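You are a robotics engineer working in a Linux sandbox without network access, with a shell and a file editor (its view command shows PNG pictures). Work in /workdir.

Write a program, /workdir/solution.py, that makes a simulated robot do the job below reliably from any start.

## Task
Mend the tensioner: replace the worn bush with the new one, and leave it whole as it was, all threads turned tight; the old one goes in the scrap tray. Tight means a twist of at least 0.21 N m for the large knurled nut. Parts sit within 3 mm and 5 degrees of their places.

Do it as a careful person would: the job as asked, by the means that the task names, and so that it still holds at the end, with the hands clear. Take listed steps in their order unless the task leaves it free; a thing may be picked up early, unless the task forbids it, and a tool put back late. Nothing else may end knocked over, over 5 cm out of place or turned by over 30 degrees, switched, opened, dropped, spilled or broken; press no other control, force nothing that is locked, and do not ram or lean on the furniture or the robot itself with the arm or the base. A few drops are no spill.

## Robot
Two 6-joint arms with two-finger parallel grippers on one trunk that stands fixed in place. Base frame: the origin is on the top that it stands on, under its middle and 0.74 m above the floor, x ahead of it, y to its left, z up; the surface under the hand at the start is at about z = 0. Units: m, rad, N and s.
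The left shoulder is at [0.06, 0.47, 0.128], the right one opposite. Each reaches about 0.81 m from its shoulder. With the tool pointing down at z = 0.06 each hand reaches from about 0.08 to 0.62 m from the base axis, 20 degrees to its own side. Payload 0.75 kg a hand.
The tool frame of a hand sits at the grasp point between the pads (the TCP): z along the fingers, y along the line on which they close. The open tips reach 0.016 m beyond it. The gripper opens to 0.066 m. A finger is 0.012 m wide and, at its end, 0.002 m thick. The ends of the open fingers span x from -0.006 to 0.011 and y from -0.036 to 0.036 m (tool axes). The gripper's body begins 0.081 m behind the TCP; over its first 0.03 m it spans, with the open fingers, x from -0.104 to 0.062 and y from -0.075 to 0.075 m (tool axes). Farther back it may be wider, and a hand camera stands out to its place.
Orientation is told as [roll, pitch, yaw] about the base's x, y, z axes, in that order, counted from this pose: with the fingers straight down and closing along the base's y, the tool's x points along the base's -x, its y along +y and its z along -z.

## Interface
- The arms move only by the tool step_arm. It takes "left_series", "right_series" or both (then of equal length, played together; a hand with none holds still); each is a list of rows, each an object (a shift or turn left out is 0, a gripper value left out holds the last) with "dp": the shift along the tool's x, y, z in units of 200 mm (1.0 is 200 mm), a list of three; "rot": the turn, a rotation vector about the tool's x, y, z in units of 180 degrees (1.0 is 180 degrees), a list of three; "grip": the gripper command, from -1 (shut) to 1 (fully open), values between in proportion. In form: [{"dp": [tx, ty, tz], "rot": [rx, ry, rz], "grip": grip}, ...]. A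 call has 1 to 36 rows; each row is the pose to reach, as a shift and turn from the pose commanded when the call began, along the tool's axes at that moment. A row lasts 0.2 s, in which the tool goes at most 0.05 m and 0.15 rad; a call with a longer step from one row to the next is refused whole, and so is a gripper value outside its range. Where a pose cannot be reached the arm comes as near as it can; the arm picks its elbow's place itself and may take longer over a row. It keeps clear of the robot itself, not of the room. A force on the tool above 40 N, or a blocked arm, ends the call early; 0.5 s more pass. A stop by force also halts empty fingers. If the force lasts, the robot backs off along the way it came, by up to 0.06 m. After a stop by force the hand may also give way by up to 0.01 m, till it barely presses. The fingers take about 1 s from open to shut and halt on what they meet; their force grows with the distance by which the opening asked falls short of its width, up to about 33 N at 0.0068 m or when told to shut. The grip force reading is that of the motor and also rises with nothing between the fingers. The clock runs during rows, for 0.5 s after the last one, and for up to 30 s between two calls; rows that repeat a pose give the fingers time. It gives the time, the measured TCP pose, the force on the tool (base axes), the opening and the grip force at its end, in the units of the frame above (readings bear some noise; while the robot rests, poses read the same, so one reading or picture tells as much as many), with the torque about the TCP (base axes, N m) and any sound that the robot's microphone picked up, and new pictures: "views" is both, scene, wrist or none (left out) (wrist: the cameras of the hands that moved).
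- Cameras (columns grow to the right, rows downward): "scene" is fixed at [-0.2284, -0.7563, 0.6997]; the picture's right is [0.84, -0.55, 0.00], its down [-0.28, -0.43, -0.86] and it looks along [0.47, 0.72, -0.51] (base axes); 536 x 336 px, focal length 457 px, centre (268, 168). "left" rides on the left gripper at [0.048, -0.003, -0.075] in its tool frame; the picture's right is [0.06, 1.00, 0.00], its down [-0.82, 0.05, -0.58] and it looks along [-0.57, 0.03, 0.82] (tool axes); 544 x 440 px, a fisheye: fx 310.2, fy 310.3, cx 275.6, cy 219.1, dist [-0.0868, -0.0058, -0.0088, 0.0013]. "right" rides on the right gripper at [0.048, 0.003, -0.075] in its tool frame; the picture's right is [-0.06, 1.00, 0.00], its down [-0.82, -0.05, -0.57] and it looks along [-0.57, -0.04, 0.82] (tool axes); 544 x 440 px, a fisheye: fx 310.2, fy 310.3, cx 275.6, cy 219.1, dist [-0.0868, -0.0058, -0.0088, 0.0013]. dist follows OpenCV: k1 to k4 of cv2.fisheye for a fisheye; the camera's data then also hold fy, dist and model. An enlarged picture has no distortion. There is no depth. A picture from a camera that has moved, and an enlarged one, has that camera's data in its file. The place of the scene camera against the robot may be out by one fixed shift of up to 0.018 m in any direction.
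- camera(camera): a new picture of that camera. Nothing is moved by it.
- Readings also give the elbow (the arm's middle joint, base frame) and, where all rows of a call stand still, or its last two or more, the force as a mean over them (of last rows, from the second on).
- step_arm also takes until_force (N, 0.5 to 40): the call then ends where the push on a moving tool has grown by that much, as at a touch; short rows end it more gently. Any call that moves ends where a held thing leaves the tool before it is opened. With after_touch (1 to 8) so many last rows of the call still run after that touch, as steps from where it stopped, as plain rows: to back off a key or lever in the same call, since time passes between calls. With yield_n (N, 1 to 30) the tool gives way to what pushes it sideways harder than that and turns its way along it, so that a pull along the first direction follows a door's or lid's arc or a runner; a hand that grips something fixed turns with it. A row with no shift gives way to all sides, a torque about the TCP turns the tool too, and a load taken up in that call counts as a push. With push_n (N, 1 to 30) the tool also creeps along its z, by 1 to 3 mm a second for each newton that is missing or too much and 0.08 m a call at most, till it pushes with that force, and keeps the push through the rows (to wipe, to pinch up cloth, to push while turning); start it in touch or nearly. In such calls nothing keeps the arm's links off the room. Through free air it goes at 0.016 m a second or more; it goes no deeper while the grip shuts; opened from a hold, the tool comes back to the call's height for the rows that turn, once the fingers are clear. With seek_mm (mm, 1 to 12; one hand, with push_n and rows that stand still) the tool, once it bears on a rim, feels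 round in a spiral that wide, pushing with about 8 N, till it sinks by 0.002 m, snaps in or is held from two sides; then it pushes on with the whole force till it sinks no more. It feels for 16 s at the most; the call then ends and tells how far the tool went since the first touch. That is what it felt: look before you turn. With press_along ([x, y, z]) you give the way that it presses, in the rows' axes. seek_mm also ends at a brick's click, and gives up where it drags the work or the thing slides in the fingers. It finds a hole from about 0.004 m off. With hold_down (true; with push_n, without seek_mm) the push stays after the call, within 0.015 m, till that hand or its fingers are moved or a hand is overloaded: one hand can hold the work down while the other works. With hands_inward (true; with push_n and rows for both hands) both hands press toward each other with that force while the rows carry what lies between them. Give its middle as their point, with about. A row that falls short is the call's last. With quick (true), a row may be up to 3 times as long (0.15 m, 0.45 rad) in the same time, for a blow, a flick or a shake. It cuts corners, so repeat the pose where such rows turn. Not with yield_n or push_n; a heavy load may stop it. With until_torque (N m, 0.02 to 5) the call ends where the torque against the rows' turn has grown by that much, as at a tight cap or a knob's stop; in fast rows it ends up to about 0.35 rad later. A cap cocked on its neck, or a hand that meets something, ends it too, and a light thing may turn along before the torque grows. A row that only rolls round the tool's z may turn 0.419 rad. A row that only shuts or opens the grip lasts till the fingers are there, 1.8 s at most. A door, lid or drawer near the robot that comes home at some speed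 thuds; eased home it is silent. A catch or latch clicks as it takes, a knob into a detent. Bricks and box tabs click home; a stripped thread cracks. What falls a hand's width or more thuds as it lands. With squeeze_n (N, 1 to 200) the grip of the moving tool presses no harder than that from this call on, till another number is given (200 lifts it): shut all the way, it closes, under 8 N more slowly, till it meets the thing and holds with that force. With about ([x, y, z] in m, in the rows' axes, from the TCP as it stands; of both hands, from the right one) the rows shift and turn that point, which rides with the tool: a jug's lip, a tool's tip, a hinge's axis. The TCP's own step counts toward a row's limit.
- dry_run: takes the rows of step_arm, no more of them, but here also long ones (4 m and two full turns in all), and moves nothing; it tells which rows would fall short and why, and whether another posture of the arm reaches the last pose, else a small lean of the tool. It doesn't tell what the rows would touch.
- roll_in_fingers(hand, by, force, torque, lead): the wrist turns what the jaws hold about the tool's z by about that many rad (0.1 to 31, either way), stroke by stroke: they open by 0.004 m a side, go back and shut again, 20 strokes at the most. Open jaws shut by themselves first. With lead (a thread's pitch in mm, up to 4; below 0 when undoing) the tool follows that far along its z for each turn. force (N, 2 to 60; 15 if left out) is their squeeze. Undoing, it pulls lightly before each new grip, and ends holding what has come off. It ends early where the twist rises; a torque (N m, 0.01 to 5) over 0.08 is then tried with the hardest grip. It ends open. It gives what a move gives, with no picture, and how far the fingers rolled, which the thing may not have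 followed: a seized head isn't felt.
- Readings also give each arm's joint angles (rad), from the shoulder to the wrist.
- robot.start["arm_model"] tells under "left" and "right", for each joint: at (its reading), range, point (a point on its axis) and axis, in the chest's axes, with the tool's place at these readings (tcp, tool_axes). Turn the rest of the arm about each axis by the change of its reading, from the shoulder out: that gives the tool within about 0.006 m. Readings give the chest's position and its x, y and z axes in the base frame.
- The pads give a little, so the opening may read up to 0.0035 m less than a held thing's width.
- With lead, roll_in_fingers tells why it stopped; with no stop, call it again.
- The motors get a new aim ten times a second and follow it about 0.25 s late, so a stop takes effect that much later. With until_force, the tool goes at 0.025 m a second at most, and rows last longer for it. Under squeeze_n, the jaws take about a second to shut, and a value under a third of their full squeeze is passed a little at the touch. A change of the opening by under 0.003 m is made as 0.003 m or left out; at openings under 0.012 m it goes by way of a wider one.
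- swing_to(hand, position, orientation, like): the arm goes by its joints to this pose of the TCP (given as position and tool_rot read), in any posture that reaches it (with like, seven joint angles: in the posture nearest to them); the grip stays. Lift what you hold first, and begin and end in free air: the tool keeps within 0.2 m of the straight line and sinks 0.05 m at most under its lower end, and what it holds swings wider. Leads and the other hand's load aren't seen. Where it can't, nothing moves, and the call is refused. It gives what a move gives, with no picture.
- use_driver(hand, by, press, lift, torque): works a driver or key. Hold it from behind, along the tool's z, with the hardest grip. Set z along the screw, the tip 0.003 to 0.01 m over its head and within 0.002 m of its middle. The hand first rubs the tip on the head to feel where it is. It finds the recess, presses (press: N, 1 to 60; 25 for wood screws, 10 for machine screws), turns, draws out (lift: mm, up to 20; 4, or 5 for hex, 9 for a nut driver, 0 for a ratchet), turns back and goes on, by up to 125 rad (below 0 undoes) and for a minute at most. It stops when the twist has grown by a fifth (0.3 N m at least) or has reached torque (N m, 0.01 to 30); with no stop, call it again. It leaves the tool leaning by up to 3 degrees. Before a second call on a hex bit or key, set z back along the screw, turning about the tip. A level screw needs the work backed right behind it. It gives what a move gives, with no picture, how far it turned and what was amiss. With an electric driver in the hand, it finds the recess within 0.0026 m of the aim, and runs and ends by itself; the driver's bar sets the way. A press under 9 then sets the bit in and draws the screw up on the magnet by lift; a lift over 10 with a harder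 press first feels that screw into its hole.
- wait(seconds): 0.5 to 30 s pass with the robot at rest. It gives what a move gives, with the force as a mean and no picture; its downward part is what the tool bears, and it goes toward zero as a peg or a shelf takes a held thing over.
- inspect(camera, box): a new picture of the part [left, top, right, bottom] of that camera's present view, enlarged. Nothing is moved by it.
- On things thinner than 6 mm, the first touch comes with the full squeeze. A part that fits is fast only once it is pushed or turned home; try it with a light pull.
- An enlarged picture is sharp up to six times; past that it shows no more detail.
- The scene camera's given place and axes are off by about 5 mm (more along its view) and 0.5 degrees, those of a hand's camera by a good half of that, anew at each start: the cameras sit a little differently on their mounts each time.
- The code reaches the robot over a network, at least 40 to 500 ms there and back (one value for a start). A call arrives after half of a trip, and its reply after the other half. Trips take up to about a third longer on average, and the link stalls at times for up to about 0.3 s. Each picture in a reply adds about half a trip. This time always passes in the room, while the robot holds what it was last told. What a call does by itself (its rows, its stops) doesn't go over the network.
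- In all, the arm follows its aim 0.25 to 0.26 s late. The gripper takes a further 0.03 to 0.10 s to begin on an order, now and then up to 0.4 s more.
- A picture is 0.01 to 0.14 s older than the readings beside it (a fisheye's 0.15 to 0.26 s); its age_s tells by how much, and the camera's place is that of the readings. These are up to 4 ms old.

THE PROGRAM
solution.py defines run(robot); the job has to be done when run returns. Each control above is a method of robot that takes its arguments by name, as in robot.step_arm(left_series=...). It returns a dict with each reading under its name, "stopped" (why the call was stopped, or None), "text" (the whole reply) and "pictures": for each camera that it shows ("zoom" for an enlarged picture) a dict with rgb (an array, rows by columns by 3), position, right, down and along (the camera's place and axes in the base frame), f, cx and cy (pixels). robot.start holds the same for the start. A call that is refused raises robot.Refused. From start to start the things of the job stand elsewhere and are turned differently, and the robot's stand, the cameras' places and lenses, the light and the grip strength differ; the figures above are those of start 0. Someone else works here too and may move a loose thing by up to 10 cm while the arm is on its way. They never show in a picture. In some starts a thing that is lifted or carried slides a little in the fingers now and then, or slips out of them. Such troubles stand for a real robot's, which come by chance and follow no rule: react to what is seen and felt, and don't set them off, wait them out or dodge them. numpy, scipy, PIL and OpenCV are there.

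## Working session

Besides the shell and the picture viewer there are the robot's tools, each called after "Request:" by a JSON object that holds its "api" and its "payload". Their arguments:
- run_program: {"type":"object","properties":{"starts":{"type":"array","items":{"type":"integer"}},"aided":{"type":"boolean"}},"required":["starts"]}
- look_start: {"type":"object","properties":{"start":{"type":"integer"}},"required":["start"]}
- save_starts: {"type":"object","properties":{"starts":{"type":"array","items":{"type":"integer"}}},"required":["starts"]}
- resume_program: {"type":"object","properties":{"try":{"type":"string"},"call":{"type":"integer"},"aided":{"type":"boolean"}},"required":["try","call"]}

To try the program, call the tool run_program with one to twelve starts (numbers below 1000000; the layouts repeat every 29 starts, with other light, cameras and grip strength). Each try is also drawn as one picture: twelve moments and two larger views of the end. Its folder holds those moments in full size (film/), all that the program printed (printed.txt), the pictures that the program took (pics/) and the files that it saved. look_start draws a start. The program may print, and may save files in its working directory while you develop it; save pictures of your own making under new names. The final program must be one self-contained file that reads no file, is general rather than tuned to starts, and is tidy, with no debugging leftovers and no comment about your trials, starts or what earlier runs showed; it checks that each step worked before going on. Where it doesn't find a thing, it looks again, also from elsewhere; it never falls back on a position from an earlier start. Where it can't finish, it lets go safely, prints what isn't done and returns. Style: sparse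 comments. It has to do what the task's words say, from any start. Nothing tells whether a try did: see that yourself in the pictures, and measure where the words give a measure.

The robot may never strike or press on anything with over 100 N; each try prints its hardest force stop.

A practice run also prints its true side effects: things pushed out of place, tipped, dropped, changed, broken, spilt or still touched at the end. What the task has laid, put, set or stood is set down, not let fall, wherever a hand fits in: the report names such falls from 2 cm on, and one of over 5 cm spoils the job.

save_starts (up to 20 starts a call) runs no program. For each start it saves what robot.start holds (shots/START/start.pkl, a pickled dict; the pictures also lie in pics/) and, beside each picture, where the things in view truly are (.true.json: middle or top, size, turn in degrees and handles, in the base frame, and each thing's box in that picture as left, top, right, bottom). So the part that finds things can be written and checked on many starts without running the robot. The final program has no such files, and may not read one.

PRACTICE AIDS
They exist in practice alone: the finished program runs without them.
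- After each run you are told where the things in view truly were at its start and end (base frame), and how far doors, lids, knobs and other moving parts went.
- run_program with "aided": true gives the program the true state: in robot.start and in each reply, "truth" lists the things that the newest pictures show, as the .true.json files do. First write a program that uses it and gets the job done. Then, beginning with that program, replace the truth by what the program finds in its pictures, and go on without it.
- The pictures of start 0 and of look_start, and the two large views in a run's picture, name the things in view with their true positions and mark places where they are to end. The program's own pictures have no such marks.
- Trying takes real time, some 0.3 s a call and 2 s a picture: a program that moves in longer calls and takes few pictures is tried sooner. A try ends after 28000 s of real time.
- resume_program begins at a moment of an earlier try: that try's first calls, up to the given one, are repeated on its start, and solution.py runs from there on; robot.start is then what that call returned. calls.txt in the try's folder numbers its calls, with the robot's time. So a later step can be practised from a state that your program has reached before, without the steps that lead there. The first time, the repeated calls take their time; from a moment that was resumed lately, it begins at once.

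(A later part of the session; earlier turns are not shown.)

```bash
cd /workdir; cat src/a_base.py src/b_shapes.py src/c_view.py
```

```text
"""Replace the tensioner's worn bush with the new one and put the worn one in the scrap tray."""
from contextlib import suppress

import cv2
import numpy as np
from scipy.spatial.transform import Rotation

MM = 1e-3
UP = np.array([0.0, 0.0, 1.0])
EYE = np.eye(3)


class Failed(Exception):
    pass


def expect(fine, complaint):
    if not fine:
        raise Failed(complaint)


def turn(w):
    return Rotation.from_rotvec(w).as_matrix()


def turn_of(R):
    return Rotation.from_matrix(R).as_rotvec()


def ortho(M):
    u, _, v = np.linalg.svd(M)
    return u @ v


def norm(v):
    return np.linalg.norm(v, axis=-1)


def unit(v):
    return v / (norm(v)[..., None] + 1e-12)


def flat(angle):
    return np.array([np.cos(angle), np.sin(angle), 0.0])


def bearing(v):
    return np.arctan2(v[1], v[0])


def wrap(angle):
    return (angle + np.pi) % (2 * np.pi) - np.pi


def grid(span, step, heights=(0,)):
    g = np.arange(-span, span + step / 2, step)
    return np.stack(np.meshgrid(g, g, heights), -1).reshape(-1, 3)


def upright(axis):
    """The least turn that stands this axis up."""
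    w = np.cross(axis, UP)
    return turn(unit(w) * np.arctan2(norm(w), axis[2]))


def tool(heading, tilt=0.0):
    """Tool axes with the fingers down, raised by tilt toward heading, and closing level across it."""
    return turn(UP * heading) @ turn([0, -tilt, 0]) @ np.diag([-1.0, 1.0, -1.0])


# ---------------------------------------------------------------- shapes

class Shape:
    """Round pieces (radius, foot, top, chamfer, bore radius, y) in mm along z, on a plate if given.

    With slant the whole is tipped toward x and rests on z = 0, its first piece's middle over the origin.
    """

    def __init__(self, *pieces, plate=None, slant=0.0):
        self.pieces = np.array([p + (0,) * (6 - len(p)) for p in pieces], float) * MM
        self.plate, self.R = plate, turn([0, slant, 0])
        r, foot, top = self.pieces[:, :3].T
        middles, half = np.outer((foot + top) / 2, self.R[:, 2]), (top - foot) / 2
        sunk = half * abs(np.cos(slant)) + r * np.sin(slant) - middles[:, 2]
        self.shift = np.array([-middles[0, 0], 0, sunk.max() if slant else 0])
        self.middles, self.sizes = middles + self.shift, np.hypot(r, half)

    def edges(self, eye):
        """Points and tangents of the edges seen from eye, with the number of their piece (plate: -1)."""
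        eye, out = self.R.T @ (eye - self.shift), []

        def add(P, T, k):
            out.append((P, np.broadcast_to(T, P.shape), np.full(len(P), k)))

        for k, (r, foot, top, ch, bore, y) in enumerate(self.pieces):
            mid = np.array([0, y, 0])
            to = eye - mid
            a = bearing(to) + np.linspace(0, 2 * np.pi, int(18 + r / MM * 1.6), endpoint=False)
            outward, along = np.c_[np.cos(a), np.sin(a), 0 * a], np.c_[-np.sin(a), np.cos(a), 0 * a]
            toward = outward @ to
            for end, way in ((top, 1), (foot, -1)):
                shown = np.full(len(a), (eye[2] - end) * way > 0)
                rings = [(r, end - way * ch, shown | (toward > r)), (r - ch, end, shown | (toward > r) & (way > 0))]
                if bore:
                    rings += [(bore + ch, end, shown), (bore, end - way * ch, shown & (toward < bore))]
                for radius, z, seen in rings:
                    add(mid + outward[seen] * radius + UP * z, along[seen], k)
            if norm(to[:2]) > 1.3 * r:
                for side in (-1, 1):
                    z = np.arange(foot + 2 * MM, top - 1.9 * MM, 2.5 * MM)
                    add(mid + r * flat(bearing(to) + side * np.arccos(r / norm(to[:2]))) + np.outer(z, UP), UP, k)
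        if self.plate:
            half = np.array(self.plate) * MM
            for axis, side in ((0, -1), (0, 1), (1, -1), (1, 1)):
                s = np.arange(-half[1 - axis] + 4 * MM, half[1 - axis] - 3 * MM, 2.5 * MM)
                z = 0 if eye[axis] * side > half[axis] else half[2]
                add(np.outer(s, EYE[1 - axis]) + EYE[axis] * side * half[axis] + UP * z, EYE[1 - axis], -1)
        P, T, K = (np.concatenate(x) for x in zip(*out))
        seen = ~self.hides(P, eye, K)
        return P[seen] @ self.R.T + self.shift, T[seen] @ self.R.T, K[seen]

    def hides(self, P, eye, K=-1):
        hidden, D = np.zeros(len(P), bool), eye - P
        dz = np.where(abs(D[:, 2]) < 1e-6, 1e-6, D[:, 2])
        for k, (r, foot, top, ch, bore, y) in enumerate(self.pieces):
            Q = P[:, :2] - [0, y]
            t0, t1 = np.sort([(foot + ch / 2 - P[:, 2]) / dz, (top - ch / 2 - P[:, 2]) / dz], axis=0)
            t0, t1 = np.maximum(t0, 0), np.minimum(t1, 1)
            t = np.clip(-(Q * D[:, :2]).sum(1) / (D[:, :2] ** 2 + 1e-12).sum(1), t0, t1)
            in_bore = (K == k) & (norm(Q) < bore + ch / 2)
            hidden |= (t1 > t0) & (norm(Q + t[:, None] * D[:, :2]) < r - ch / 2) & ~in_bore
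        return hidden


PLATE = (35, 60, 11.5)
BOLTS = [(5, 11.5, 17, 0.6, 2.2, y) for y in (-48, 48)]
SPINDLE = [(5, 59, 87, 1), (8, 24, 60, 1)]
PULLEY = [(29, 44, 50, 0.8, 11), (29, 24, 30, 0.8), (20, 30, 44, 0.8)]
BUSH = [(16, 24, 33, 0.8, 8.25), (11, 0, 24.5, 0.8, 8.25)]
COLLAR, NUT = [(15, 0, 10, 0.8, 5.5)], [(16, 0, 14, 1, 5)]
LYING, HEADLONG = np.radians(78), np.pi


def raised(pieces, level):
    return [(r, foot + level / MM, top + level / MM, *rest) for r, foot, top, *rest in pieces]


def tensioner(stack):
    """The tensioner with these parts on its spindle."""
    parts = [piece for part in stack for piece in raised(part.pieces, part.level)]
    return Shape(*SPINDLE, *BOLTS, *PULLEY, *parts, plate=PLATE)


# ---------------------------------------------------------------- pictures

MIDDLE = np.array([0.15, 0, 0])
BENCH = grid(0.2, 0.01) + MIDDLE


class View:
    """A picture with its camera, whose place and lean may be corrected; covers tells what the hand hides."""

    def __init__(self, picture, place=None, lean=EYE, covers=None):
        self.rgb = picture['rgb']
        self.p = np.array(picture['position'], float) if place is None else place
        self.R = lean @ ortho(np.column_stack([picture['right'], picture['down'], picture['along']]))
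        self.f = np.array([picture['f'], picture.get('fy', picture['f'])])
        self.c = np.array([picture['cx'], picture['cy']]) - 0.5
        self.dist = picture.get('dist')
        self.size = np.array(self.rgb.shape[1::-1])
        self.covers = covers
        self.log = np.log(cv2.GaussianBlur(self.rgb.astype('f4'), (0, 0), 0.9) + 8)
        self.tint = None

    def balance(self, table):
        """Tell colours against the table's, which is measured here if not given, and return that."""
        soft = cv2.GaussianBlur(self.log, (0, 0), 0.8)
        tint = np.dstack([soft[..., :2] - soft[..., 1:], soft.mean(2)])
        if table is None:
            table = np.median(self.sample(self.project(BENCH[self.shows(BENCH)]), tint), 0)
        some = tint[::4, ::4].reshape(-1, 3)
        alike = some[(norm(some[:, :2] - table[:2]) < 0.05) & (some[:, 2] > table[2] - 0.9)]
        self.tint = tint - (np.median(alike, 0) if len(alike) > 0.1 * len(some) else table)
        return table

    def colour(self, name):
        """From -1 to 1, how surely each pixel has this colour."""
        red, yellow, light = np.moveaxis(self.tint, 2, 0)
        dark = np.maximum(-light, 0)
        shade = np.clip(2.6 * red + 3.6 * yellow, 0, dark + 0.1)
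        table = np.minimum(0.065 - np.hypot(red - 0.13 * shade, yellow - 0.18 * shade), (1.05 - dark) / 4)
        tray = np.minimum(red - np.maximum(0.2, 0.55 * dark - 0.1), 0.15 - yellow)
        brass = np.minimum(yellow - 0.12 * dark - 0.14, 0.4 - red)
        dull = -np.max([table, tray, brass], 0)
        margin = {'table': table, 'green': -red - 0.09, 'red': tray, 'brass': brass,
                  'brown': np.minimum(dull, red + 0.02), 'grey': np.minimum(dull, 0.05 - red)}[name]
        return np.clip(margin / 0.03, -1, 1).astype('f4')

    def plan(self, name, G):
        """That colour at the points of a square grid; 0 where they are out of sight."""
        side = int(np.sqrt(len(G)))
        return (self.sample(self.project(G), self.colour(name)) * self.shows(G)).reshape(side, side)

    def search(self, name, half, near, span, cell=2 * MM, where=None):
        """Three (score, place, yaw) for a level ring or oblong of this colour and half size on bare ground."""
        G, K = grid(span + 1.4 * max(half), cell) + near, grid(round(1.5 * max(half) / cell + 9) * cell, cell)
        inside, around, side = self.plan(name, G), self.plan('table', G), int(np.sqrt(len(K)))
        if name == 'brown':
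            around = np.maximum(around, self.plan('red', G))

        def mean(image, on):
            kernel = (on / on.sum()).reshape(side, side)
            return (cv2.filter2D(image, -1, kernel) / np.maximum(cv2.filter2D(abs(image), -1, kernel), 0.7)).ravel()
        yaws, scores = np.radians(np.arange(-90, 90, 6) if len(half) == 2 else [0]), []
        for yaw in yaws:
            rim = (abs(K @ turn(UP * yaw))[:, :2] - half).max(1) if len(half) == 2 else norm(K) - half
            core = mean(inside, (rim < -1.5 * MM) & (rim > -0.45 * max(half)))
            scores.append(np.minimum(0.6 * core + 0.4 * mean(around, (rim > 5 * MM) & (rim < 15 * MM)), 2 * core))
        score, found = np.where((norm(G - near) < span) & (where(G) if where else True), np.max(scores, 0), -1), []
        for _ in range(3):
            i = score.argmax()
            found.append((score[i], G[i], yaws[np.argmax([s[i] for s in scores])]))
            score[norm(G - G[i]) < 1.5 * max(half)] = -1
        return found

    def project(self, P):
        C = (P - self.p) @ self.R
        if self.dist is None:
            return C[..., :2] / np.maximum(C[..., 2:], 1e-4) * self.f + self.c
        r = norm(C[..., :2])[..., None] + 1e-12
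        t = np.minimum(np.arctan2(r, C[..., 2:]), 1.4)
        return C[..., :2] / r * t * np.polyval([*self.dist[::-1], 1], t * t) * self.f + self.c

    def shows(self, P):
        uv = self.project(P)
        ok = ((uv > 3) & (uv < self.size - 4)).all(-1)
        if self.dist is not None:
            ok &= norm(uv - self.c) < 0.92 * self.f[0]
        return ok & ~self.covers(P - self.p) if self.covers else ok

    def sample(self, uv, image=None):
        image = self.log if image is None else image
        n = uv.size // 2
        rows = np.resize(uv.astype('f4'), (-(-n // 1024), 1024, 2))
        out = cv2.remap(image, rows, None, cv2.INTER_LINEAR, borderMode=cv2.BORDER_REPLICATE)
        return out.reshape((-1,) + image.shape[2:])[:n].reshape(uv.shape[:-1] + image.shape[2:])

    def scale(self, p):
        return self.f[0] / norm(p - self.p)

    def outline(self, shape, R, p, only=None):
        """The shape's visible edge points at this pose, their pixels and their normals there."""
        P, T, K = shape.edges(R.T @ (self.p - p))
        W = P @ R.T + p
        ok = self.shows(W) & (True if only is None else only(K))
        P, W, T, K = P[ok], W[ok], T[ok], K[ok]
        uv = self.project(W)
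        d = unit(self.project(W + T @ R.T * 1e-5) - uv)
        return P, K, uv, np.c_[d[:, 1], -d[:, 0]]

    def strength(self, uv, n, gap, image=None):
        g = norm(self.sample(uv + gap * n, image) - self.sample(uv - gap * n, image))
        return g * g / (g * g + 0.15 ** 2)

    def slide(self, shape, R, p, shifts, step, only=None):
        """For each shift, how well the shape then lies on the picture's edges."""
        P, _, uv, n = self.outline(shape, R, p, only)
        if len(P) < 12:
            return np.zeros(len(shifts))
        every = len(P) // 120 + 1
        W, n = (P @ R.T + p)[::every] + shifts[:, None], n[::every]
        blur = max(0.5, 0.4 * step * self.scale(p))
        image, uv, gap = cv2.GaussianBlur(self.log, (0, 0), blur), self.project(W), 1 + blur
        s = self.strength(uv, n, gap, image) - self.strength(uv, n[:, ::-1] * [1, -1], gap, image)
        return (s * self.shows(W)).mean(1)

    def across(self, p, span, step, depths=(0,)):
        """Shifts of p across the line of sight, at these depths along it."""
        z = unit(p - self.p)
        x = unit(np.cross(self.R[:, 1], z))
        return grid(span, step, depths) @ np.array([x, np.cross(z, x), z])

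    def crossings(self, uv, n, reach):
        """Offsets along n and strengths of the four clearest edges near each point."""
        k = np.arange(-np.ceil(reach) - 2, np.ceil(reach) + 2.1)
        line = uv[:, None] + k[:, None] * n[:, None]
        t = n[:, None, ::-1] * [1.5, -1.5]
        profile = (self.sample(line - t) + self.sample(line) + self.sample(line + t)) / 3
        g = norm(profile[:, 2:] - profile[:, :-2])
        a, b, c = g[:, :-2], g[:, 1:-1], g[:, 2:]
        off = k[2:-2] + 0.5 * (a - c) / np.minimum(a - 2 * b + c, -1e-6)
        peak = np.where((b >= a) & (b > c), b * b / (b * b + 0.1 ** 2), 0)
        best = np.argsort(-peak, 1)[:, :4]
        return np.take_along_axis(off, best, 1), np.take_along_axis(peak, best, 1)

    def fit(self, shape, R, p, reaches, prior, only=None):
        """Pull the shape onto the picture's edges. prior: rotation, place and their six spreads in its axes."""
        R0, p0, spread = prior
        axes = np.kron(np.eye(2), R0)
        stiff = axes @ np.diag(1 / np.square(spread)) @ axes.T
        score = 0.0
        for reach in reaches:
            P, _, uv, n = self.outline(shape, R, p, only)
            if len(P) < 12:
                return R, p, 0.0
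            px = MM * self.scale(p)
            off, peak = self.crossings(uv, n, max(3, reach * px))
            Q = P @ R.T
            J = np.column_stack([((self.project(Q + p + 1e-6 * a) - uv) * n).sum(1) * 1e6 for a in EYE])
            J = np.hstack([J, np.cross(Q, J)])
            x, pull = np.zeros(6), np.r_[p0 - p, turn_of(R0 @ R.T)]
            for sigma in np.maximum(np.geomspace(0.5, 0.2, 6) * reach * px, 0.8):
                e = off - (J @ x)[:, None]
                w = peak * np.exp(-0.5 * (e / sigma) ** 2)
                score = w.max(1).mean()
                w = w / (w.sum(1, keepdims=True) + 0.3) / (0.7 * px) ** 2
                x += np.linalg.solve(J.T @ (J * w.sum(1)[:, None]) + stiff, J.T @ (w * e).sum(1) + stiff @ (pull - x))
            R, p = turn(x[3:]) @ R, p + x[:3]
        return R, p, score


def match_hue(view, hue, inside, outside, shifts):
    """For each shift, how well the points inside have the hue and the points outside do not."""
    score = 0.0
    for P, sign in ((inside, 0.5), (outside, -0.5)):
        W = P + shifts[:, None]
        score = score + sign * (view.sample(view.project(W), hue) * view.shows(W)).sum(1) / max(len(P), 1)
    return score


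def fit_tensioner(view, shape, R, p):
    """The tensioner's pose in a hand's picture, from a guess good to some centimetres."""
    green, G = view.colour('green'), grid(0.075, 0.0075, [0.012])
    rim = np.maximum(abs(G[:, 0]) - 0.035, abs(G[:, 1]) - 0.06)
    R1, p1 = R, p
    for span, step, yaws in ((0.05, 0.005, [0]), (0.008, 0.002, np.radians([-8, -4, 0, 4, 8]))):
        on = (rim < -MM) & ~shape.hides(G, R.T @ (view.p - p1))
        off = ~on & (rim < 0.012) & (abs(rim) > MM)
        D, Rs = grid(span, step) @ R.T, [R @ turn(UP * yaw) for yaw in yaws]
        score = np.array([match_hue(view, green, G[on] @ r.T + p1, G[off] @ r.T + p1, D) for r in Rs])
        i, j = np.unravel_index(score.argmax(), score.shape)
        R1, p1 = Rs[i], p1 + D[j]
    prior = (R, p, [0.03, 0.03, 0.015, 0.06, 0.06, 0.06])
    R2, p2, _ = view.fit(shape, R1, p1, [6, 4, 2], prior, lambda k: k < 0)
    tries = []
    for Rs, ps in ((R, p), (R1, p1), (R2, p2)):
        D = view.across(ps + UP * 0.05, 0.012, 1.5 * MM, np.linspace(-0.012, 0.012, 5))
        d = D[np.argmax(view.slide(shape, Rs, ps, D, 1.5 * MM, lambda k: (k >= 0) & (k != 2) & (k != 3)))]
        tries.append((Rs, ps + d))
    lean = turn(np.cross(R2[:, 2], d) / 0.04)
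    tries += [(R, p), (R2, p2), (lean @ R2, p2 + 0.012 * (R2 - lean @ R2)[:, 2])]
    R1, p1, _ = max((view.fit(shape, *t, [4, 2.5, 1.2], prior) for t in tries), key=lambda f: f[2])
    return view.fit(shape, R1, p1, [2, 1, 0.6], prior)


def fit_part(view, shape, R, p, spread):
    """The pose of a loose part, from a guess good to these spreads."""
    prior, tries = (R, p, spread), []
    for depth in np.linspace(-1.5, 1.5, 5) * spread[2]:
        D = view.across(p + R @ shape.middles[0], 7 * MM, MM, [depth])
        start = p + D[np.argmax(view.slide(shape, R, p, D, MM))]
        tries.append(view.fit(shape, R, start, [2, 1.2, 0.7], prior))
    return max(tries, key=lambda f: f[2] - 0.01 * ((f[1] - p) @ R[:, 2] / spread[2]) ** 2)
```

```bash
cd /workdir; cat src/d_hand.py src/e_arm.py
```

```text
# ---------------------------------------------------------------- the hand's own shape

def finger_corners(width):
    """Outer edge, tip and inner edge of the +y finger, in the tool frame."""
    return np.array([[11.9, 11.3, -4], [8.5, 0, 16], [-1.8, 0, 16], [-10.1, 0, -34]]) * MM + [0, width / 2, 0]


def hand_cover(R, camera, width, balls=()):
    """Tells which sight lines (base axes) from the camera's place in the tool meet a finger or a held ball."""
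    walls = []
    for side in (-1, 1):
        V = finger_corners(width) * [1, side, 1] - camera
        N = unit(np.cross(V[:-1], V[1:]))
        walls.append(N * np.sign(N @ V.mean(0))[:, None] @ R.T)

    def covers(D):
        D = unit(D)
        hidden = (D @ walls[0].T > -0.012).all(-1) | (D @ walls[1].T > -0.012).all(-1) | (D @ R[:, 2] < 0.4)
        for ball in balls:
            hidden |= norm(np.cross(D, R @ (ball[:3] - camera))) < ball[3] + MM
        return hidden
    return covers


def camera_shift(view, R, p, width):
    """How far the hand's camera sits off its given place (tool axes), from the fingers' outline."""
    P, T = [], []
    for side in (-1, 1):
        c = finger_corners(width) * [1, side, 1]
        for a, b, t0, t1 in ((c[0], c[1], 0.1, 0.9), (c[1], c[2], 0.15, 0.85), (c[2], c[3], 0.04, 0.5)):
            P += [a + t * (b - a) for t in np.linspace(t0, t1, 12)]
            T += [(b - a) * side] * 12
    W = np.array(P) @ R.T + p
    d = unit(view.project(W + np.array(T) @ R.T * 1e-3) - view.project(W))
    n = np.c_[d[:, 1], -d[:, 0]]
    grey, best = view.log.mean(2), np.zeros(3)
    for span, step, gap in ((12, 1, 3), (1.5, 0.25, 1.2), (0.5, 0.1, 1)):
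        g = np.arange(-span, span + step / 2, step) * MM
        S = best + np.stack(np.meshgrid(g, g, g), -1).reshape(-1, 3)
        uv = view.project(W - (S @ R.T)[:, None])
        light = np.exp(grey) if step < 1 else grey
        contrast = view.sample(uv - gap * n, light) - view.sample(uv + gap * n, light)
        score = np.tanh(contrast / (60 if step < 1 else 0.6)).mean(1)
        best = S[np.argmax(score)]
    return best


def clearance(p, R, width, balls):
    """The least gap between the hand at this pose and these balls (x, y, z, radius)."""
    w = width / MM / 2
    x0, x1, y, z0, z1 = np.array([(-4, 11, w + 7, -2, 16), (-12, 19, w + 16, -28, -2), (-22, 28, w + 25, -75, -28),
                                  (-25, 30, 75, -108, -75), (36, 62, 12, -90, -65), (-104, 0, 22, -145, -105),
                                  (-35, 35, 35, -220, -108)]).T * MM
    C = ((balls[:, :3] - p) @ R)[:, None]
    return (norm(C - np.clip(C, np.c_[x0, -y, z0], np.c_[x1, y, z1])) - balls[:, 3:]).min()


# ---------------------------------------------------------------- arms

JOINTS = [0, 1, 3, 4, 5, 6]
SLACK = np.array([3, 12, 6, 2, 2, 2]) * 1e-3
SAG = np.array([0, 12, 4, 0, 4, 0]) * 1e-3
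STIFFNESS = np.array([80, 270, 230, 60, 90, 10])
OPEN = 0.066


class Arm:
    """One arm. Joint friction leaves each joint SLACK short of its aim; the moves make up for that.

    lean and shift correct the hand's axes and place as read.
    """

    def __init__(self, robot, side):
        self.robot, self.side, self.sign = robot, side, -1 if side == 'left' else 1
        start = robot.start
        model, chest = start['arm_model'][side], np.array(start['chest position'])
        self.q0 = np.array(model['at'])[JOINTS]
        self.points = np.array(model['point'])[JOINTS] + chest
        self.axes = unit(np.array(model['axis'])[JOINTS])
        self.p0, self.R0 = np.array(model['tcp']) + chest, ortho(np.array(model['tool_axes']).T)
        self.shoulder = self.points[1] * [1, 1, 0]
        self.lean, self.shift, self.held, self.table = EYE, np.zeros(3), None, None
        self.read(start)
        self.aim, self.trust = self.q.copy(), 0.0
        self.lens = View(start['pictures'][side])
        self.mount = self.R.T @ self.lens.R
        self.camera = self.R.T @ (self.lens.p - self.p) + camera_shift(self.lens, self.R, self.p, self.width)

    def fk(self, q):
        R, t, axes, points = EYE, np.zeros(3), [], []
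        for a, p, d in zip(self.axes, self.points, q - self.q0):
            axes.append(R @ a)
            points.append(R @ p + t)
            r = turn(a * d)
            R, t = R @ r, t + R @ (p - r @ p)
        p = R @ self.p0 + t
        J = np.vstack([np.cross(axes, p - np.array(points)).T, np.array(axes).T])
        return p + self.shift, self.lean @ R @ self.R0, J

    def ik(self, p, R, q):
        w = np.array([1, 1, 1, 0.2, 0.2, 0.2])
        for _ in range(40):
            p1, R1, J = self.fk(q)
            J = J * w[:, None]
            d = np.linalg.solve(J.T @ J + 1e-5 * np.eye(6), J.T @ (np.r_[p - p1, turn_of(R @ R1.T)] * w))
            q = q + d * 0.3 / max(0.3, abs(d).max())
            if abs(d).max() < 1e-5:
                break
        return q

    def facing(self, p):
        return bearing(p - self.shoulder)

    def distance(self, p):
        return norm((p - self.shoulder)[..., :2])

    def read(self, reply):
        r = {k[len(self.side) + 1:]: v for k, v in reply.items() if k.startswith(self.side + '_')}
        q = np.array(r['joint angles'])[JOINTS]
        p, R, J = self.fk(q)
        R_read = self.lean @ Rotation.from_euler('xyz', r['tool_rot']).as_matrix() @ tool(0)
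        w = 1 / np.array([0.3, 0.3, 0.3, 1, 1, 1])
        e = np.r_[(r['position'] + self.shift - p) * w[:3], turn_of(R_read @ R.T), np.zeros(6)]
        self.q = q + np.linalg.lstsq(np.vstack([J * w[:, None], np.eye(6) / 0.6]), e, rcond=None)[0]
        self.p, self.R, self.J = self.fk(self.q)
        self.width, self.torque = r['gripper_width'], np.array(r['torque'])

    def correct(self, lean, shift):
        self.lean, self.shift = lean, shift
        self.p, self.R, self.J = self.fk(self.q)

    def play(self, rows, aim, **options):
        """Play rows that end at this joint aim; tells why the arm was stopped, if it was."""
        try:
            reply = self.robot.step_arm(**{self.side + '_series': rows}, **options)
        except self.robot.Refused as refusal:
            raise Failed('a move of the %s arm was refused: %s' % (self.side, refusal))
        self.read(reply)
        if reply['stopped']:
            self.aim, self.trust = self.q + SAG, 0.0
        else:
            self.aim = aim if abs(aim - self.q).max() < 0.15 else self.ik(*self.fk(aim)[:2], self.q)
        if self.slipped():
            raise Failed('the %s slipped out of the fingers' % self.held.name)
        return reply['stopped']

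    def slipped(self):
        return self.held and self.width < self.held.width - 7 * MM

    def send(self, aims):
        for i in range(0, len(aims), 36):
            p0, R0, _ = self.fk(self.aim)
            rows = [{'dp': (R0.T @ self.lean @ (p - p0) / 0.2).tolist(), 'rot': (turn_of(R0.T @ R) / np.pi).tolist()}
                    for p, R, _ in map(self.fk, aims[i:i + 36])]
            stopped = self.play(rows, aims[i:i + 36][-1])
            if stopped:
                return stopped

    def follow(self, path):
        """Go through these joint readings in free air, and learn from what is missed at the end."""
        aims, q, lead = [], self.q, np.clip(self.aim - self.q, -SLACK, SLACK)
        load, way = self.aim - self.q - lead, np.zeros(6)
        for i, q1 in enumerate(path, 1):
            moves = abs(q1 - q) > 2e-4 / len(path)
            way = np.where(moves, np.sign(q1 - q), way)
            lead, q = np.where(moves, way * SLACK, lead), q1
            aims.append(q + lead + load * (1 - i / len(path)))
        stopped = self.send(aims + aims[-1:])
        if not stopped:
            self.aim = self.aim - (q - self.q) * (1 - self.trust) * (way != 0)
            self.trust = 0.5
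        return stopped

    def move(self, p, R, step=0.03):
        w = turn_of(R @ self.R.T)
        n = int(max(1, np.ceil(norm(p - self.p) / step), np.ceil(norm(w) / 0.1)))
        path = [self.q]
        for t in np.arange(1, n + 1) / n:
            path.append(self.ik(self.p + (p - self.p) * t, turn(w * t) @ self.R, path[-1]))
        return self.follow(path[1:])

    def goto(self, p, R=None, tries=1, step=0.03):
        R = self.R if R is None else R
        for left in range(tries, -1, -1):
            if self.move(p, R, step):
                return False
            miss = max(norm((self.p - p) * [1, 1, 0.6]), 0.066 * norm(turn_of(R @ self.R.T)))
            if miss < (0.8 * MM if left > 1 else 3.5 * MM):
                break
        return norm(self.p - p) < 6 * MM

    def posture(self, p, R):
        """Joint readings for this pose, with the elbow up and the wrist not flipped."""
        facing, heading, tilt = self.facing(p), bearing(R[:, 1]) - np.pi / 2, np.arccos(np.clip(-R[2, 2], -1, 1))
        return self.ik(p, R, np.array([self.sign * facing, 0.2, 1.7, 0, 1.2 - 1.4 * tilt,
                                       self.sign * wrap(facing - heading)]))

    def bend(self, p, R):
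        """Go to this pose by the joints."""
        q = self.posture(p, R)
        ends = [self.fk(self.q + (q - self.q) * t) for t in np.linspace(0, 1, 9)]
        n = 8 * max(max(norm(a[0] - b[0]) / 0.035, norm(turn_of(a[1] @ b[1].T)) / 0.12) for a, b in zip(ends, ends[1:]))
        return not self.follow(np.linspace(self.q, q, int(n) + 2)[1:]) and norm(self.p - p) < 0.012

    def roll(self, angle, step=0.4, **options):
        """Turn about the tool's z; more than zero is clockwise as seen from behind the hand."""
        n = int(np.ceil(abs(angle) / step))
        rows = [{'rot': [0, 0, angle * min(i, n) / n / np.pi]} for i in range(1, n + 2)]
        return self.play(rows, self.aim + np.eye(6)[5] * angle * self.sign, **options)

    def grip(self, width):
        self.play([{'grip': float(np.clip(2 * width / OPEN - 1, -1, 1))}], self.aim)

    def stroke(self, line, R, step, force=0.0, twist=0.0):
        """One step up or down the line with this force. The wrist stays slack, so the work can guide the hand."""
        d = self.ik(self.p + UP * step, self.R, self.q) - self.q
        q = self.ik(np.r_[line[:2], self.p[2]], R, self.q)
        q[3:5] = self.q[3:5]
        aim = q + d + np.sign(d) * [0, 1, 1, 0, 1, 0] * SLACK
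        aim += np.r_[self.J[2, :3] * force / STIFFNESS[:3], 0, 0, twist]
        n = int(abs(aim - self.aim).max() / 0.1) + 2
        return self.send(list(np.linspace(self.aim, aim, n + 1)[1:]))

    def drive(self, z, most, step=3 * MM):
        """Go straight up or down to z, pushing harder while blocked, up to most. Tells whether it got there."""
        line, R, force, way = self.p, self.R, 0.0, np.sign(z - self.p[2])
        for _ in range(60):
            left = (z - self.p[2]) * way
            if left < MM:
                return True
            if self.stroke(line, R, way * min(step, left), way * force):
                return False
            gain = left - (z - self.p[2]) * way
            if gain < 0.5 * min(step, left):
                if force >= most:
                    return False
                force = min(force + max(2.0, most / 8), most)
            elif gain > 1.5 * step:
                force = max(force - 3, 0.0)
        return False

    def press(self, force):
        self.send([self.aim + self.J[:3].T @ force / STIFFNESS * t for t in (0.3, 0.6, 1, 1)])

    def relax(self):
        self.send([(self.aim + self.q) / 2, self.q, self.q])

    def look(self, at=None, radius=0.0, past_load=True):
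        """A picture from this hand, enlarged round the place at if one is given."""
        self.lens.R, self.lens.p = self.R @ self.mount, self.p + self.R @ self.camera
        if at is None:
            picture = self.robot.camera(camera=self.side)['pictures'][self.side]
        else:
            half = np.clip(radius * self.lens.scale(at), 46, 200)
            u, v = np.clip(self.lens.project(at), half, self.lens.size - half)
            box = [int(x) for x in (u - half, v - half, u + half, v + half)]
            picture = self.robot.inspect(camera=self.side, box=box)['pictures']['zoom']
        load = self.held.balls(self.held.axes, self.held.foot) if self.held and past_load else ()
        view = View(picture, self.lens.p, self.lean, hand_cover(self.R, self.camera, self.width, load))
        self.table = view.balance(self.table)
        return view
```

```bash
cd /workdir; cat src/f_bench.py
```

```text
# ---------------------------------------------------------------- finding and carrying

CELL = 5 * MM
FLOOR = grid(0.45, CELL) + MIDDLE
MAST = np.array([(-0.3 * max(z - 0.06, 0), 0, z, np.interp(z, (0.04, 0.11, 0.14), (0.047, 0.036, 0.022)))
                 for z in np.arange(0.01, 0.45, 0.015)])
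LOOKOUTS = [(0.2, 0.09, 0.0), (0.32, 0.05, 0.0), (0.12, 0.2, 0.7), (0.25, 0.26, 0.0), (0.15, 0.03, -0.6)]
TRAY = (0.065, 0.055)
UPRIGHT_REACH, TILTED_REACH = 0.54, 0.62
CLEAR = 0.105


class Part:
    """place, yaw: its pose on the table. foot, axes: its pose in the hand. level: its height on the spindle."""

    def __init__(self, name, colour, pieces, seat, bite, offset=2 * MM):
        self.name, self.colour, self.pieces, self.bite, self.offset = name, colour, pieces, bite, offset
        self.radius, self.height = pieces[0][0] * MM, pieces[0][2] * MM
        self.seat = self.level = seat
        self.lying = LYING if pieces is BUSH else np.pi / 2
        self.place = self.axes = self.foot = None
        self.yaw, self.tilt, self.fell = 0.0, 0.0, False
        self.lay(0.0)

    def lay(self, slant):
        """Take the part to rest with its axis this far from upright."""
        self.slant, self.shape = slant, Shape(*self.pieces, slant=slant)
        self.width = 2 * self.shape.pieces[int(slant == HEADLONG), 0]
        self.grip_height = {0.0: self.height - self.bite, HEADLONG: 21 * MM}.get(slant, 12 * MM)

    def postures(self):
        """The slants and yaws in which it may be found."""
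        if not self.fell:
            return [(self.slant, self.yaw)]
        standing, turns = ([0.0, HEADLONG], range(-9, 9)) if self.pieces is BUSH else ([0.0], range(-4, 5))
        return [(slant, self.yaw) for slant in standing] + [(self.lying, self.yaw + k * np.pi / 9) for k in turns]

    def balls(self, R, p):
        return np.c_[self.shape.middles @ R.T + p, self.shape.sizes]

    def grasp(self, foot, R):
        """The TCP's place for gripping the part that stands at foot."""
        return foot + UP * (self.grip_height + 4 * MM) - R @ [self.offset, 0, 12 * MM]

    def carried(self, foot, R):
        """The hand's pose, near the axes R, that holds the part as it would rest at foot."""
        R = upright(R @ self.axes[:, 2]) @ R
        return foot - R @ self.foot, R


class Bench:
    """site and yaw are the tensioner's. Places are as the left arm reads them; the right one is matched to it."""

    def __init__(self, robot):
        self.left, self.right = self.arms = Arm(robot, 'left'), Arm(robot, 'right')
        self.nut = Part('nut', 'grey', NUT, 70 * MM, 12.5 * MM, 0.5 * MM)
        self.collar = Part('collar', 'grey', COLLAR, 60 * MM, 8 * MM)
        self.worn = Part('worn bush', 'brown', BUSH, 26 * MM, 7.5 * MM)
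        self.new = Part('new bush', 'brass', BUSH, 26 * MM, 7 * MM)
        self.parts = [self.nut, self.collar, self.worn, self.new]
        self.stack = [self.worn, self.collar, self.nut]
        self.site, self.yaw, self.tray = None, 0.0, None
        self.bare, self.clutter = False, np.zeros((0, 4))

    def other(self, arm):
        return self.right if arm is self.left else self.left

    def on_table(self, but=None):
        return [part for part in self.parts if part.place is not None and part is not but]

    def rise(self, arm, z):
        if arm.p[2] < z - 0.01:
            arm.goto(np.r_[arm.p[:2], z])

    def rest(self, arm):
        home = arm.shoulder + flat(arm.sign * 0.6) * 0.27 + UP * 0.3
        if norm(arm.p - home) > 0.05:
            self.rise(arm, 0.13)
            arm.bend(home, tool(arm.sign * 0.6))

    def reach(self, arm, p, R, alone=True):
        """Go above everything on the table to this pose, with the other arm out of the way."""
        if alone:
            self.rest(self.other(arm))
        self.rise(arm, 0.145 if arm.held in (self.worn, self.new) else 0.125)
        return arm.bend(p, R) or arm.goto(p, R) or norm(arm.p - p) < 0.018

    def travel(self, arm, p, R, alone=True):
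        expect(self.reach(arm, p, R, alone), 'the %s arm did not get where it was sent' % arm.side)

    def note_clutter(self):
        """Take the large patches that are neither bare table nor known things to be tall obstacles."""
        depth = cv2.distanceTransform((~self.bare).astype('u1'), cv2.DIST_L2, 3).ravel() * CELL
        edge = (depth > 0.033) & (depth < 0.04) & (norm(FLOOR - self.site) < 0.4) & (norm(FLOOR * [1, 1, 0]) > 0.12)
        edge &= (norm(FLOOR - self.site) > 0.09) & (norm(FLOOR - self.tray[0]) > 0.09) & (FLOOR[:, 0] > 0)
        self.clutter = np.array([(*p[:2], z, 0.033) for p in FLOOR[edge][::2]
                                 for z in np.arange(0.02, 0.2, 0.04)]).reshape(-1, 4)

    def obstacles(self, but=None, spindle=True):
        G = grid(1, 0.125)
        square = G[abs(G).max(1) == 1]

        def rim(middle, yaw, half, z):
            return [[*(middle + p)[:2], self.site[2] + z, 0.008] for p in square * [*half, 0] @ turn(UP * yaw).T]
        balls = [MAST, self.clutter, rim(*self.tray, TRAY, 0.022)]
        balls += [part.balls(turn(UP * part.yaw), part.place) for part in self.on_table(but)]
        if spindle:
            balls += [[*(self.site + UP * z), r] for z, r in ((0.037, 0.031), (0.06, 0.018), (0.076, 0.018))]
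            balls += [rim(self.site, self.yaw, (0.029, 0.054), 0.005)]
        return np.vstack(balls)

    def stance(self, arm, part, foot):
        """The hand's axes for gripping the part at foot, turned so as to keep clear of what stands around."""
        balls, facing = self.obstacles(part, norm((foot - self.site)[:2]) > 0.02), arm.facing(foot)
        if not part.slant:
            swings = np.linspace(-0.6, 0.6, 7) if part.tilt > 0.05 else np.linspace(-2.6, 2.6, 27)
        elif arm.held or part.slant == HEADLONG:
            swings = [-np.pi / 2, np.pi / 2]
        else:
            swings = [s for s in wrap(part.yaw - facing + np.array([0, np.pi])) if abs(s) < 2.7]

        def merit(swing):
            R = tool(facing + swing, part.tilt)
            return min(clearance(part.grasp(foot, R), R, 0.05, balls), 0.025) - 0.002 * abs(swing)
        return tool(facing + max(swings, key=merit), part.tilt)

    def tilt_for(self, arm, *places):
        return float(np.clip((max(map(arm.distance, places)) - UPRIGHT_REACH) / 0.2, 0, 0.5))

    def sight_tensioner(self, arm, view=None, least=0.33, guess=None):
        """Measure the tensioner anew, and with it how the hand leans. Tells whether it was seen."""
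        view = view or arm.look()
        site, yaw = guess or (self.site, self.yaw)
        R, p, score = fit_tensioner(view, tensioner(self.stack), turn(UP * yaw), site)
        if score < least:
            return False
        fix, before = upright(R[:, 2]), arm.p
        site, self.yaw = arm.p + fix @ (p - arm.p), bearing(fix @ R[:, 0])
        if arm is self.left or self.site is None:
            self.site = site
        arm.correct(fix @ arm.lean, arm.shift + self.site - site)
        view.p, view.R = arm.p + fix @ (view.p - before), fix @ view.R
        return True

    def find_tensioner(self, arm, view):
        if self.site is not None and self.sight_tensioner(arm, view, 0.42):
            return True
        found = view.search('green', np.array(PLATE[:2]) * MM, MIDDLE + UP * 0.012, 0.4, 4 * MM)
        return any(self.sight_tensioner(arm, view, 0.42, (place * [1, 1, 0], yaw))
                   for score, place, yaw in found if score > 0.45)

    def lookouts(self):
        """Pictures of the whole table from one place after another, each with the arm that took it."""
        for x, y, swing in LOOKOUTS:
            for arm in self.arms:
                spot = np.array([x, y if arm is self.left else -y - 0.12, 0.3])
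                if self.reach(arm, spot, tool(arm.sign * (np.pi / 2 - swing))):
                    yield arm, arm.look()

    def survey(self):
        """Find the tensioner with both hands, the tray, the new bush and the bare parts of the table."""
        seen = set()
        for arm, view in self.lookouts():
            if self.find_tensioner(arm, view):
                seen.add(arm)
            if self.site is None:
                continue
            floor = MIDDLE + UP * self.site[2]
            self.bare |= view.plan('table', FLOOR + UP * floor[2]) > 0
            self.sight_tray(view, floor, 0.42, 0.6 if self.tray is None else 0.8)
            if self.new.place is None:
                self.seek(arm, view, self.new, floor, 0.42)
            if len(seen) == 2 and self.tray and self.new.place is not None:
                return
        expect(self.site is not None, 'the tensioner was not found')
        expect(self.tray, 'the scrap tray was not found')
        expect(self.new.place is not None, 'the new bush was not found')

    def sight_tray(self, view, near, span, least):
        score, place, yaw = view.search('red', TRAY, near + UP * 0.022, span, 4 * MM)[0]
        if score > least:
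            self.tray = place - UP * 0.022, yaw
        return score > least

    def sight(self, arm, part, guess):
        """Take a close look at this place on the table; tells whether the part rests there."""
        view = arm.look(guess + UP * part.height * 0.7, 0.038)
        fits = [fit_part(view, Shape(*part.pieces, slant=slant), turn(UP * yaw),
                         guess + flat(yaw) * 6 * MM * (slant == LYING and part.fell),
                         [0.01, 0.01, 0.004, 0.02, 0.02, 0.15]) + (slant,) for slant, yaw in part.postures()]
        R, p, score, slant = max(fits, key=lambda f: f[2])
        if score < 0.35:
            return False
        part.place, part.yaw = p, bearing(R[:, 0])
        part.lay(slant)
        return True

    def seek(self, arm, view, part, near, span):
        """Search the picture round near for the part's colour and size, and take a close look at what turns up."""
        taken = [(np.zeros(3), 0.05), (self.site, 0.04)] + [(other.place, 0.025) for other in self.on_table(part)]

        def open_to(G):
            reached = np.minimum(self.left.distance(G), self.right.distance(G)) < TILTED_REACH + 0.02
            return np.all([reached] + [norm((G - p)[:, :2]) > r for p, r in taken], 0)
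        found = view.search(part.colour, (part.radius,), near + UP * (part.height - 3 * MM), span, where=open_to)
        return any(self.sight(arm, part, np.r_[top[:2], near[2]]) for score, top, _ in found if score > 0.1)

    def locate(self, arm, part):
        """Measure the part at its last place or near it, from where the hand is."""
        return self.sight(arm, part, part.place) or self.seek(arm, arm.look(), part, part.place, 0.14)

    def find(self, part):
        """Look for a lost part from all sides of its last place, and then all over the table."""
        near, part.fell = np.r_[part.place[:2], self.site[2]], True
        arm = min(self.arms, key=lambda a: a.distance(near))
        arm.grip(OPEN)
        for swing in (0, 1.3, -1.3, 2.5, -2.5):
            heading = arm.facing(near) + swing
            spot, R = near - flat(heading) * 0.08 + UP * 0.22, tool(heading)
            spot -= flat(arm.facing(spot)) * (arm.distance(spot) - np.clip(arm.distance(spot), 0.22, 0.5))
            if clearance(spot, R, OPEN, self.obstacles()) > 0.03 and self.reach(arm, spot, R):
                if self.seek(arm, arm.look(), part, near, 0.25):
                    return
        expect(any(self.seek(arm, view, part, MIDDLE + UP * near[2], 0.42) for arm, view in self.lookouts()),
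               'the %s was not found' % part.name)

    def sight_held(self, arm):
        """Measure how the held part sits in the fingers."""
        part = arm.held
        R, p = arm.R @ part.axes, arm.p + arm.R @ part.foot
        pinch = arm.p + arm.R @ [part.offset, 0, 12 * MM]
        view = arm.look(p + R[:, 2] * part.height * 0.7, 0.033, past_load=False)
        fits = []
        for pivot in np.radians([0, 7, -7, 14, -14, 22, -22]):
            S = turn(arm.R[:, 1] * pivot)
            fits.append(fit_part(view, part.shape, S @ R, pinch + S @ (p - pinch), [0.003, 0.001, 0.0015, 0.01, 0.04, 0.01]))
            if fits[0][2] > 0.5:
                break
        R, p, score = max(fits, key=lambda f: f[2])
        if score > 0.3:
            part.axes, part.foot = arm.R.T @ R, arm.R.T @ (p - arm.p)

    def close_on(self, arm, part, foot):
        """Shut the fingers; tells whether they hold the part."""
        arm.grip(0)
        if not -2.4 * MM < arm.width - part.width < 0.6 * MM:
            return False
        heading = bearing(arm.R[:, 1]) - np.pi / 2
        heading += np.pi * (part.slant == part.lying and np.cos(heading - part.yaw) < 0)
        arm.held, part.place, part.fell = part, None, False
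        part.axes, part.foot = arm.R.T @ turn(UP * heading), arm.R.T @ (foot - arm.p) * [1, 0, 1]
        return True

    def let_go(self, arm):
        arm.held = None
        arm.relax()
        arm.grip(0.048)

    def pick(self, arm, part, tilt=0.0, R=None):
        """Take the part from the table; tells whether the hand has it. If not, its place is found anew."""
        part.place, part.tilt = np.r_[part.place[:2], self.site[2]], tilt
        planned, slant, yaw = part.place, part.slant, part.yaw
        R = self.stance(arm, part, planned) if R is None else R
        arm.grip(0.054)
        self.travel(arm, part.grasp(planned, R) + UP * (0.125 - part.grip_height), R)
        for gap in (0.05, 0.017, 0):
            if not self.locate(arm, part):
                self.find(part)
                return False
            swing = wrap(part.yaw - yaw) * (slant == part.lying)
            if norm((part.place - planned)[:2]) > 0.03 or part.slant != slant or abs(swing) > 0.4:
                return False
            R, yaw = turn(UP * swing) @ R, part.yaw
            if not arm.goto(part.grasp(part.place, R) + UP * gap, R, tries=1 if gap > 0.02 else 2, step=0.02):
                return False
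        if not self.close_on(arm, part, part.place):
            arm.grip(0.054)
            part.fell = True
            return False
        arm.goto(arm.p + UP * 0.02, step=0.01)
        self.sight_held(arm)
        return True

    def free_spot(self, near, reaches, apart=0.1):
        """The bare place closest to near that these arms reach and that leaves room for a hand."""
        room = cv2.distanceTransform(self.bare.astype('u1'), cv2.DIST_L2, 3).ravel() * CELL
        gaps = [room - 0.04, norm(FLOOR) - 0.125, norm((FLOOR - self.site)[:, :2]) - apart]
        gaps += [norm((FLOOR - part.place)[:, :2]) - 0.07 for part in self.on_table()]
        gaps += [reach - arm.distance(FLOOR) for arm, reach in reaches] + [arm.distance(FLOOR) - 0.22 for arm in self.arms]
        gap = np.min(gaps, 0)
        expect(gap.max() > -0.01, 'no free place on the table')
        return FLOOR[np.argmax(20 * np.minimum(gap, 0) + 2 * np.minimum(gap, 0.015) - norm(FLOOR - near))]

    def set_down(self, arm, spot, R):
        """Lower the held part till it stands on what lies at spot, and leave it there."""
        part = arm.held
        expect(arm.goto(*part.carried(spot + UP * 0.016, R), step=0.02), 'no way down for the ' + part.name)
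        expect(not arm.drive(arm.p[2] - 0.04, 2, 4 * MM), 'nothing to stand the %s on' % part.name)
        part.place, part.yaw = arm.p + arm.R @ part.foot, bearing(arm.R @ part.axes[:, 0])
        self.let_go(arm)
        arm.goto(arm.p + UP * 0.045, step=0.02)

    def park(self, arm, near, reaches, apart=0.1):
        """Stand the held part on a free place of the table."""
        part = arm.held
        for _ in range(4):
            spot = self.free_spot(near, reaches, apart) + UP * self.site[2]
            R = self.stance(arm, part, spot)
            self.travel(arm, *part.carried(spot + UP * CLEAR, R))
            taken = arm.look().plan('table', FLOOR + UP * spot[2]) < 0
            taken &= (norm(FLOOR - spot) < 0.035).reshape(taken.shape)
            if taken.sum() < 8:
                self.sight_held(arm)
                self.set_down(arm, spot, R)
                return self.locate(arm, part) or self.find(part)
            self.bare &= ~taken
        raise Failed('no free place for the ' + part.name)

    def stand_up(self, arm, part):
        """One move toward standing a fallen part up: lay it across the arm's reach, or tip it from there."""
        if part.slant == HEADLONG:
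            part.yaw = arm.facing(part.place) + np.pi / 2
        R, after = tool(part.yaw, -part.lying / 2), tool(part.yaw, part.lying / 2)
        room = min(clearance(part.grasp(part.place, r), r, 0.054, self.obstacles(part)) for r in (R, after))
        if room < 0.01 or abs(np.cos(part.yaw - arm.facing(part.place))) > 0.5 or arm.distance(part.place) > 0.5:
            if self.pick(arm, part):
                self.park(arm, self.site + unit(arm.shoulder - self.site) * 0.25, [(arm, 0.45)], 0.2)
        elif self.pick(arm, part, R=R):
            spot, old = np.r_[(arm.p + arm.R @ part.foot)[:2], self.site[2]], part.shape
            part.lay(part.slant - part.lying)
            part.foot = part.foot + part.axes @ (old.shift - old.R @ part.shape.R.T @ part.shape.shift)
            part.axes = part.axes @ old.R @ part.shape.R.T
            arm.goto(arm.p + UP * 0.03)
            arm.goto(*part.carried(spot + UP * 0.04, arm.R))
            self.sight_held(arm)
            self.set_down(arm, spot, arm.R)
            part.lay(part.lying if part.slant else 0.0)
            part.fell = True

    def fetch(self, part, arm, to=None):
        """Get the part into this hand, by way of the table where it stands too far. to: where it is to go, if far."""
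        for _ in range(12):
            distance = arm.distance(part.place)
            if part.slant and (to is None or max(distance, arm.distance(to)) > UPRIGHT_REACH):
                self.stand_up(min(self.arms, key=lambda a: a.distance(part.place)), part)
            elif distance < (UPRIGHT_REACH + 0.008 if to is None else TILTED_REACH):
                if self.pick(arm, part, 0.0 if to is None else self.tilt_for(arm, part.place, to)):
                    return
            else:
                carrier = arm if distance < TILTED_REACH else self.other(arm)
                if self.pick(carrier, part, max(self.tilt_for(carrier, part.place), 0.2 * (carrier is self.right))):
                    self.hand_over(carrier, arm)
        raise Failed('could not pick up the ' + part.name)

    def hand_over(self, carrier, arm):
        """Stand the held part where this arm can take it."""
        reaches = [(carrier, UPRIGHT_REACH + 0.2 * carrier.held.tilt),
                   (arm, UPRIGHT_REACH - 0.02 if arm is self.left else TILTED_REACH - 0.03)]
        self.park(carrier, self.site + unit(arm.shoulder - self.site) * 0.13, reaches, 0.08)
```

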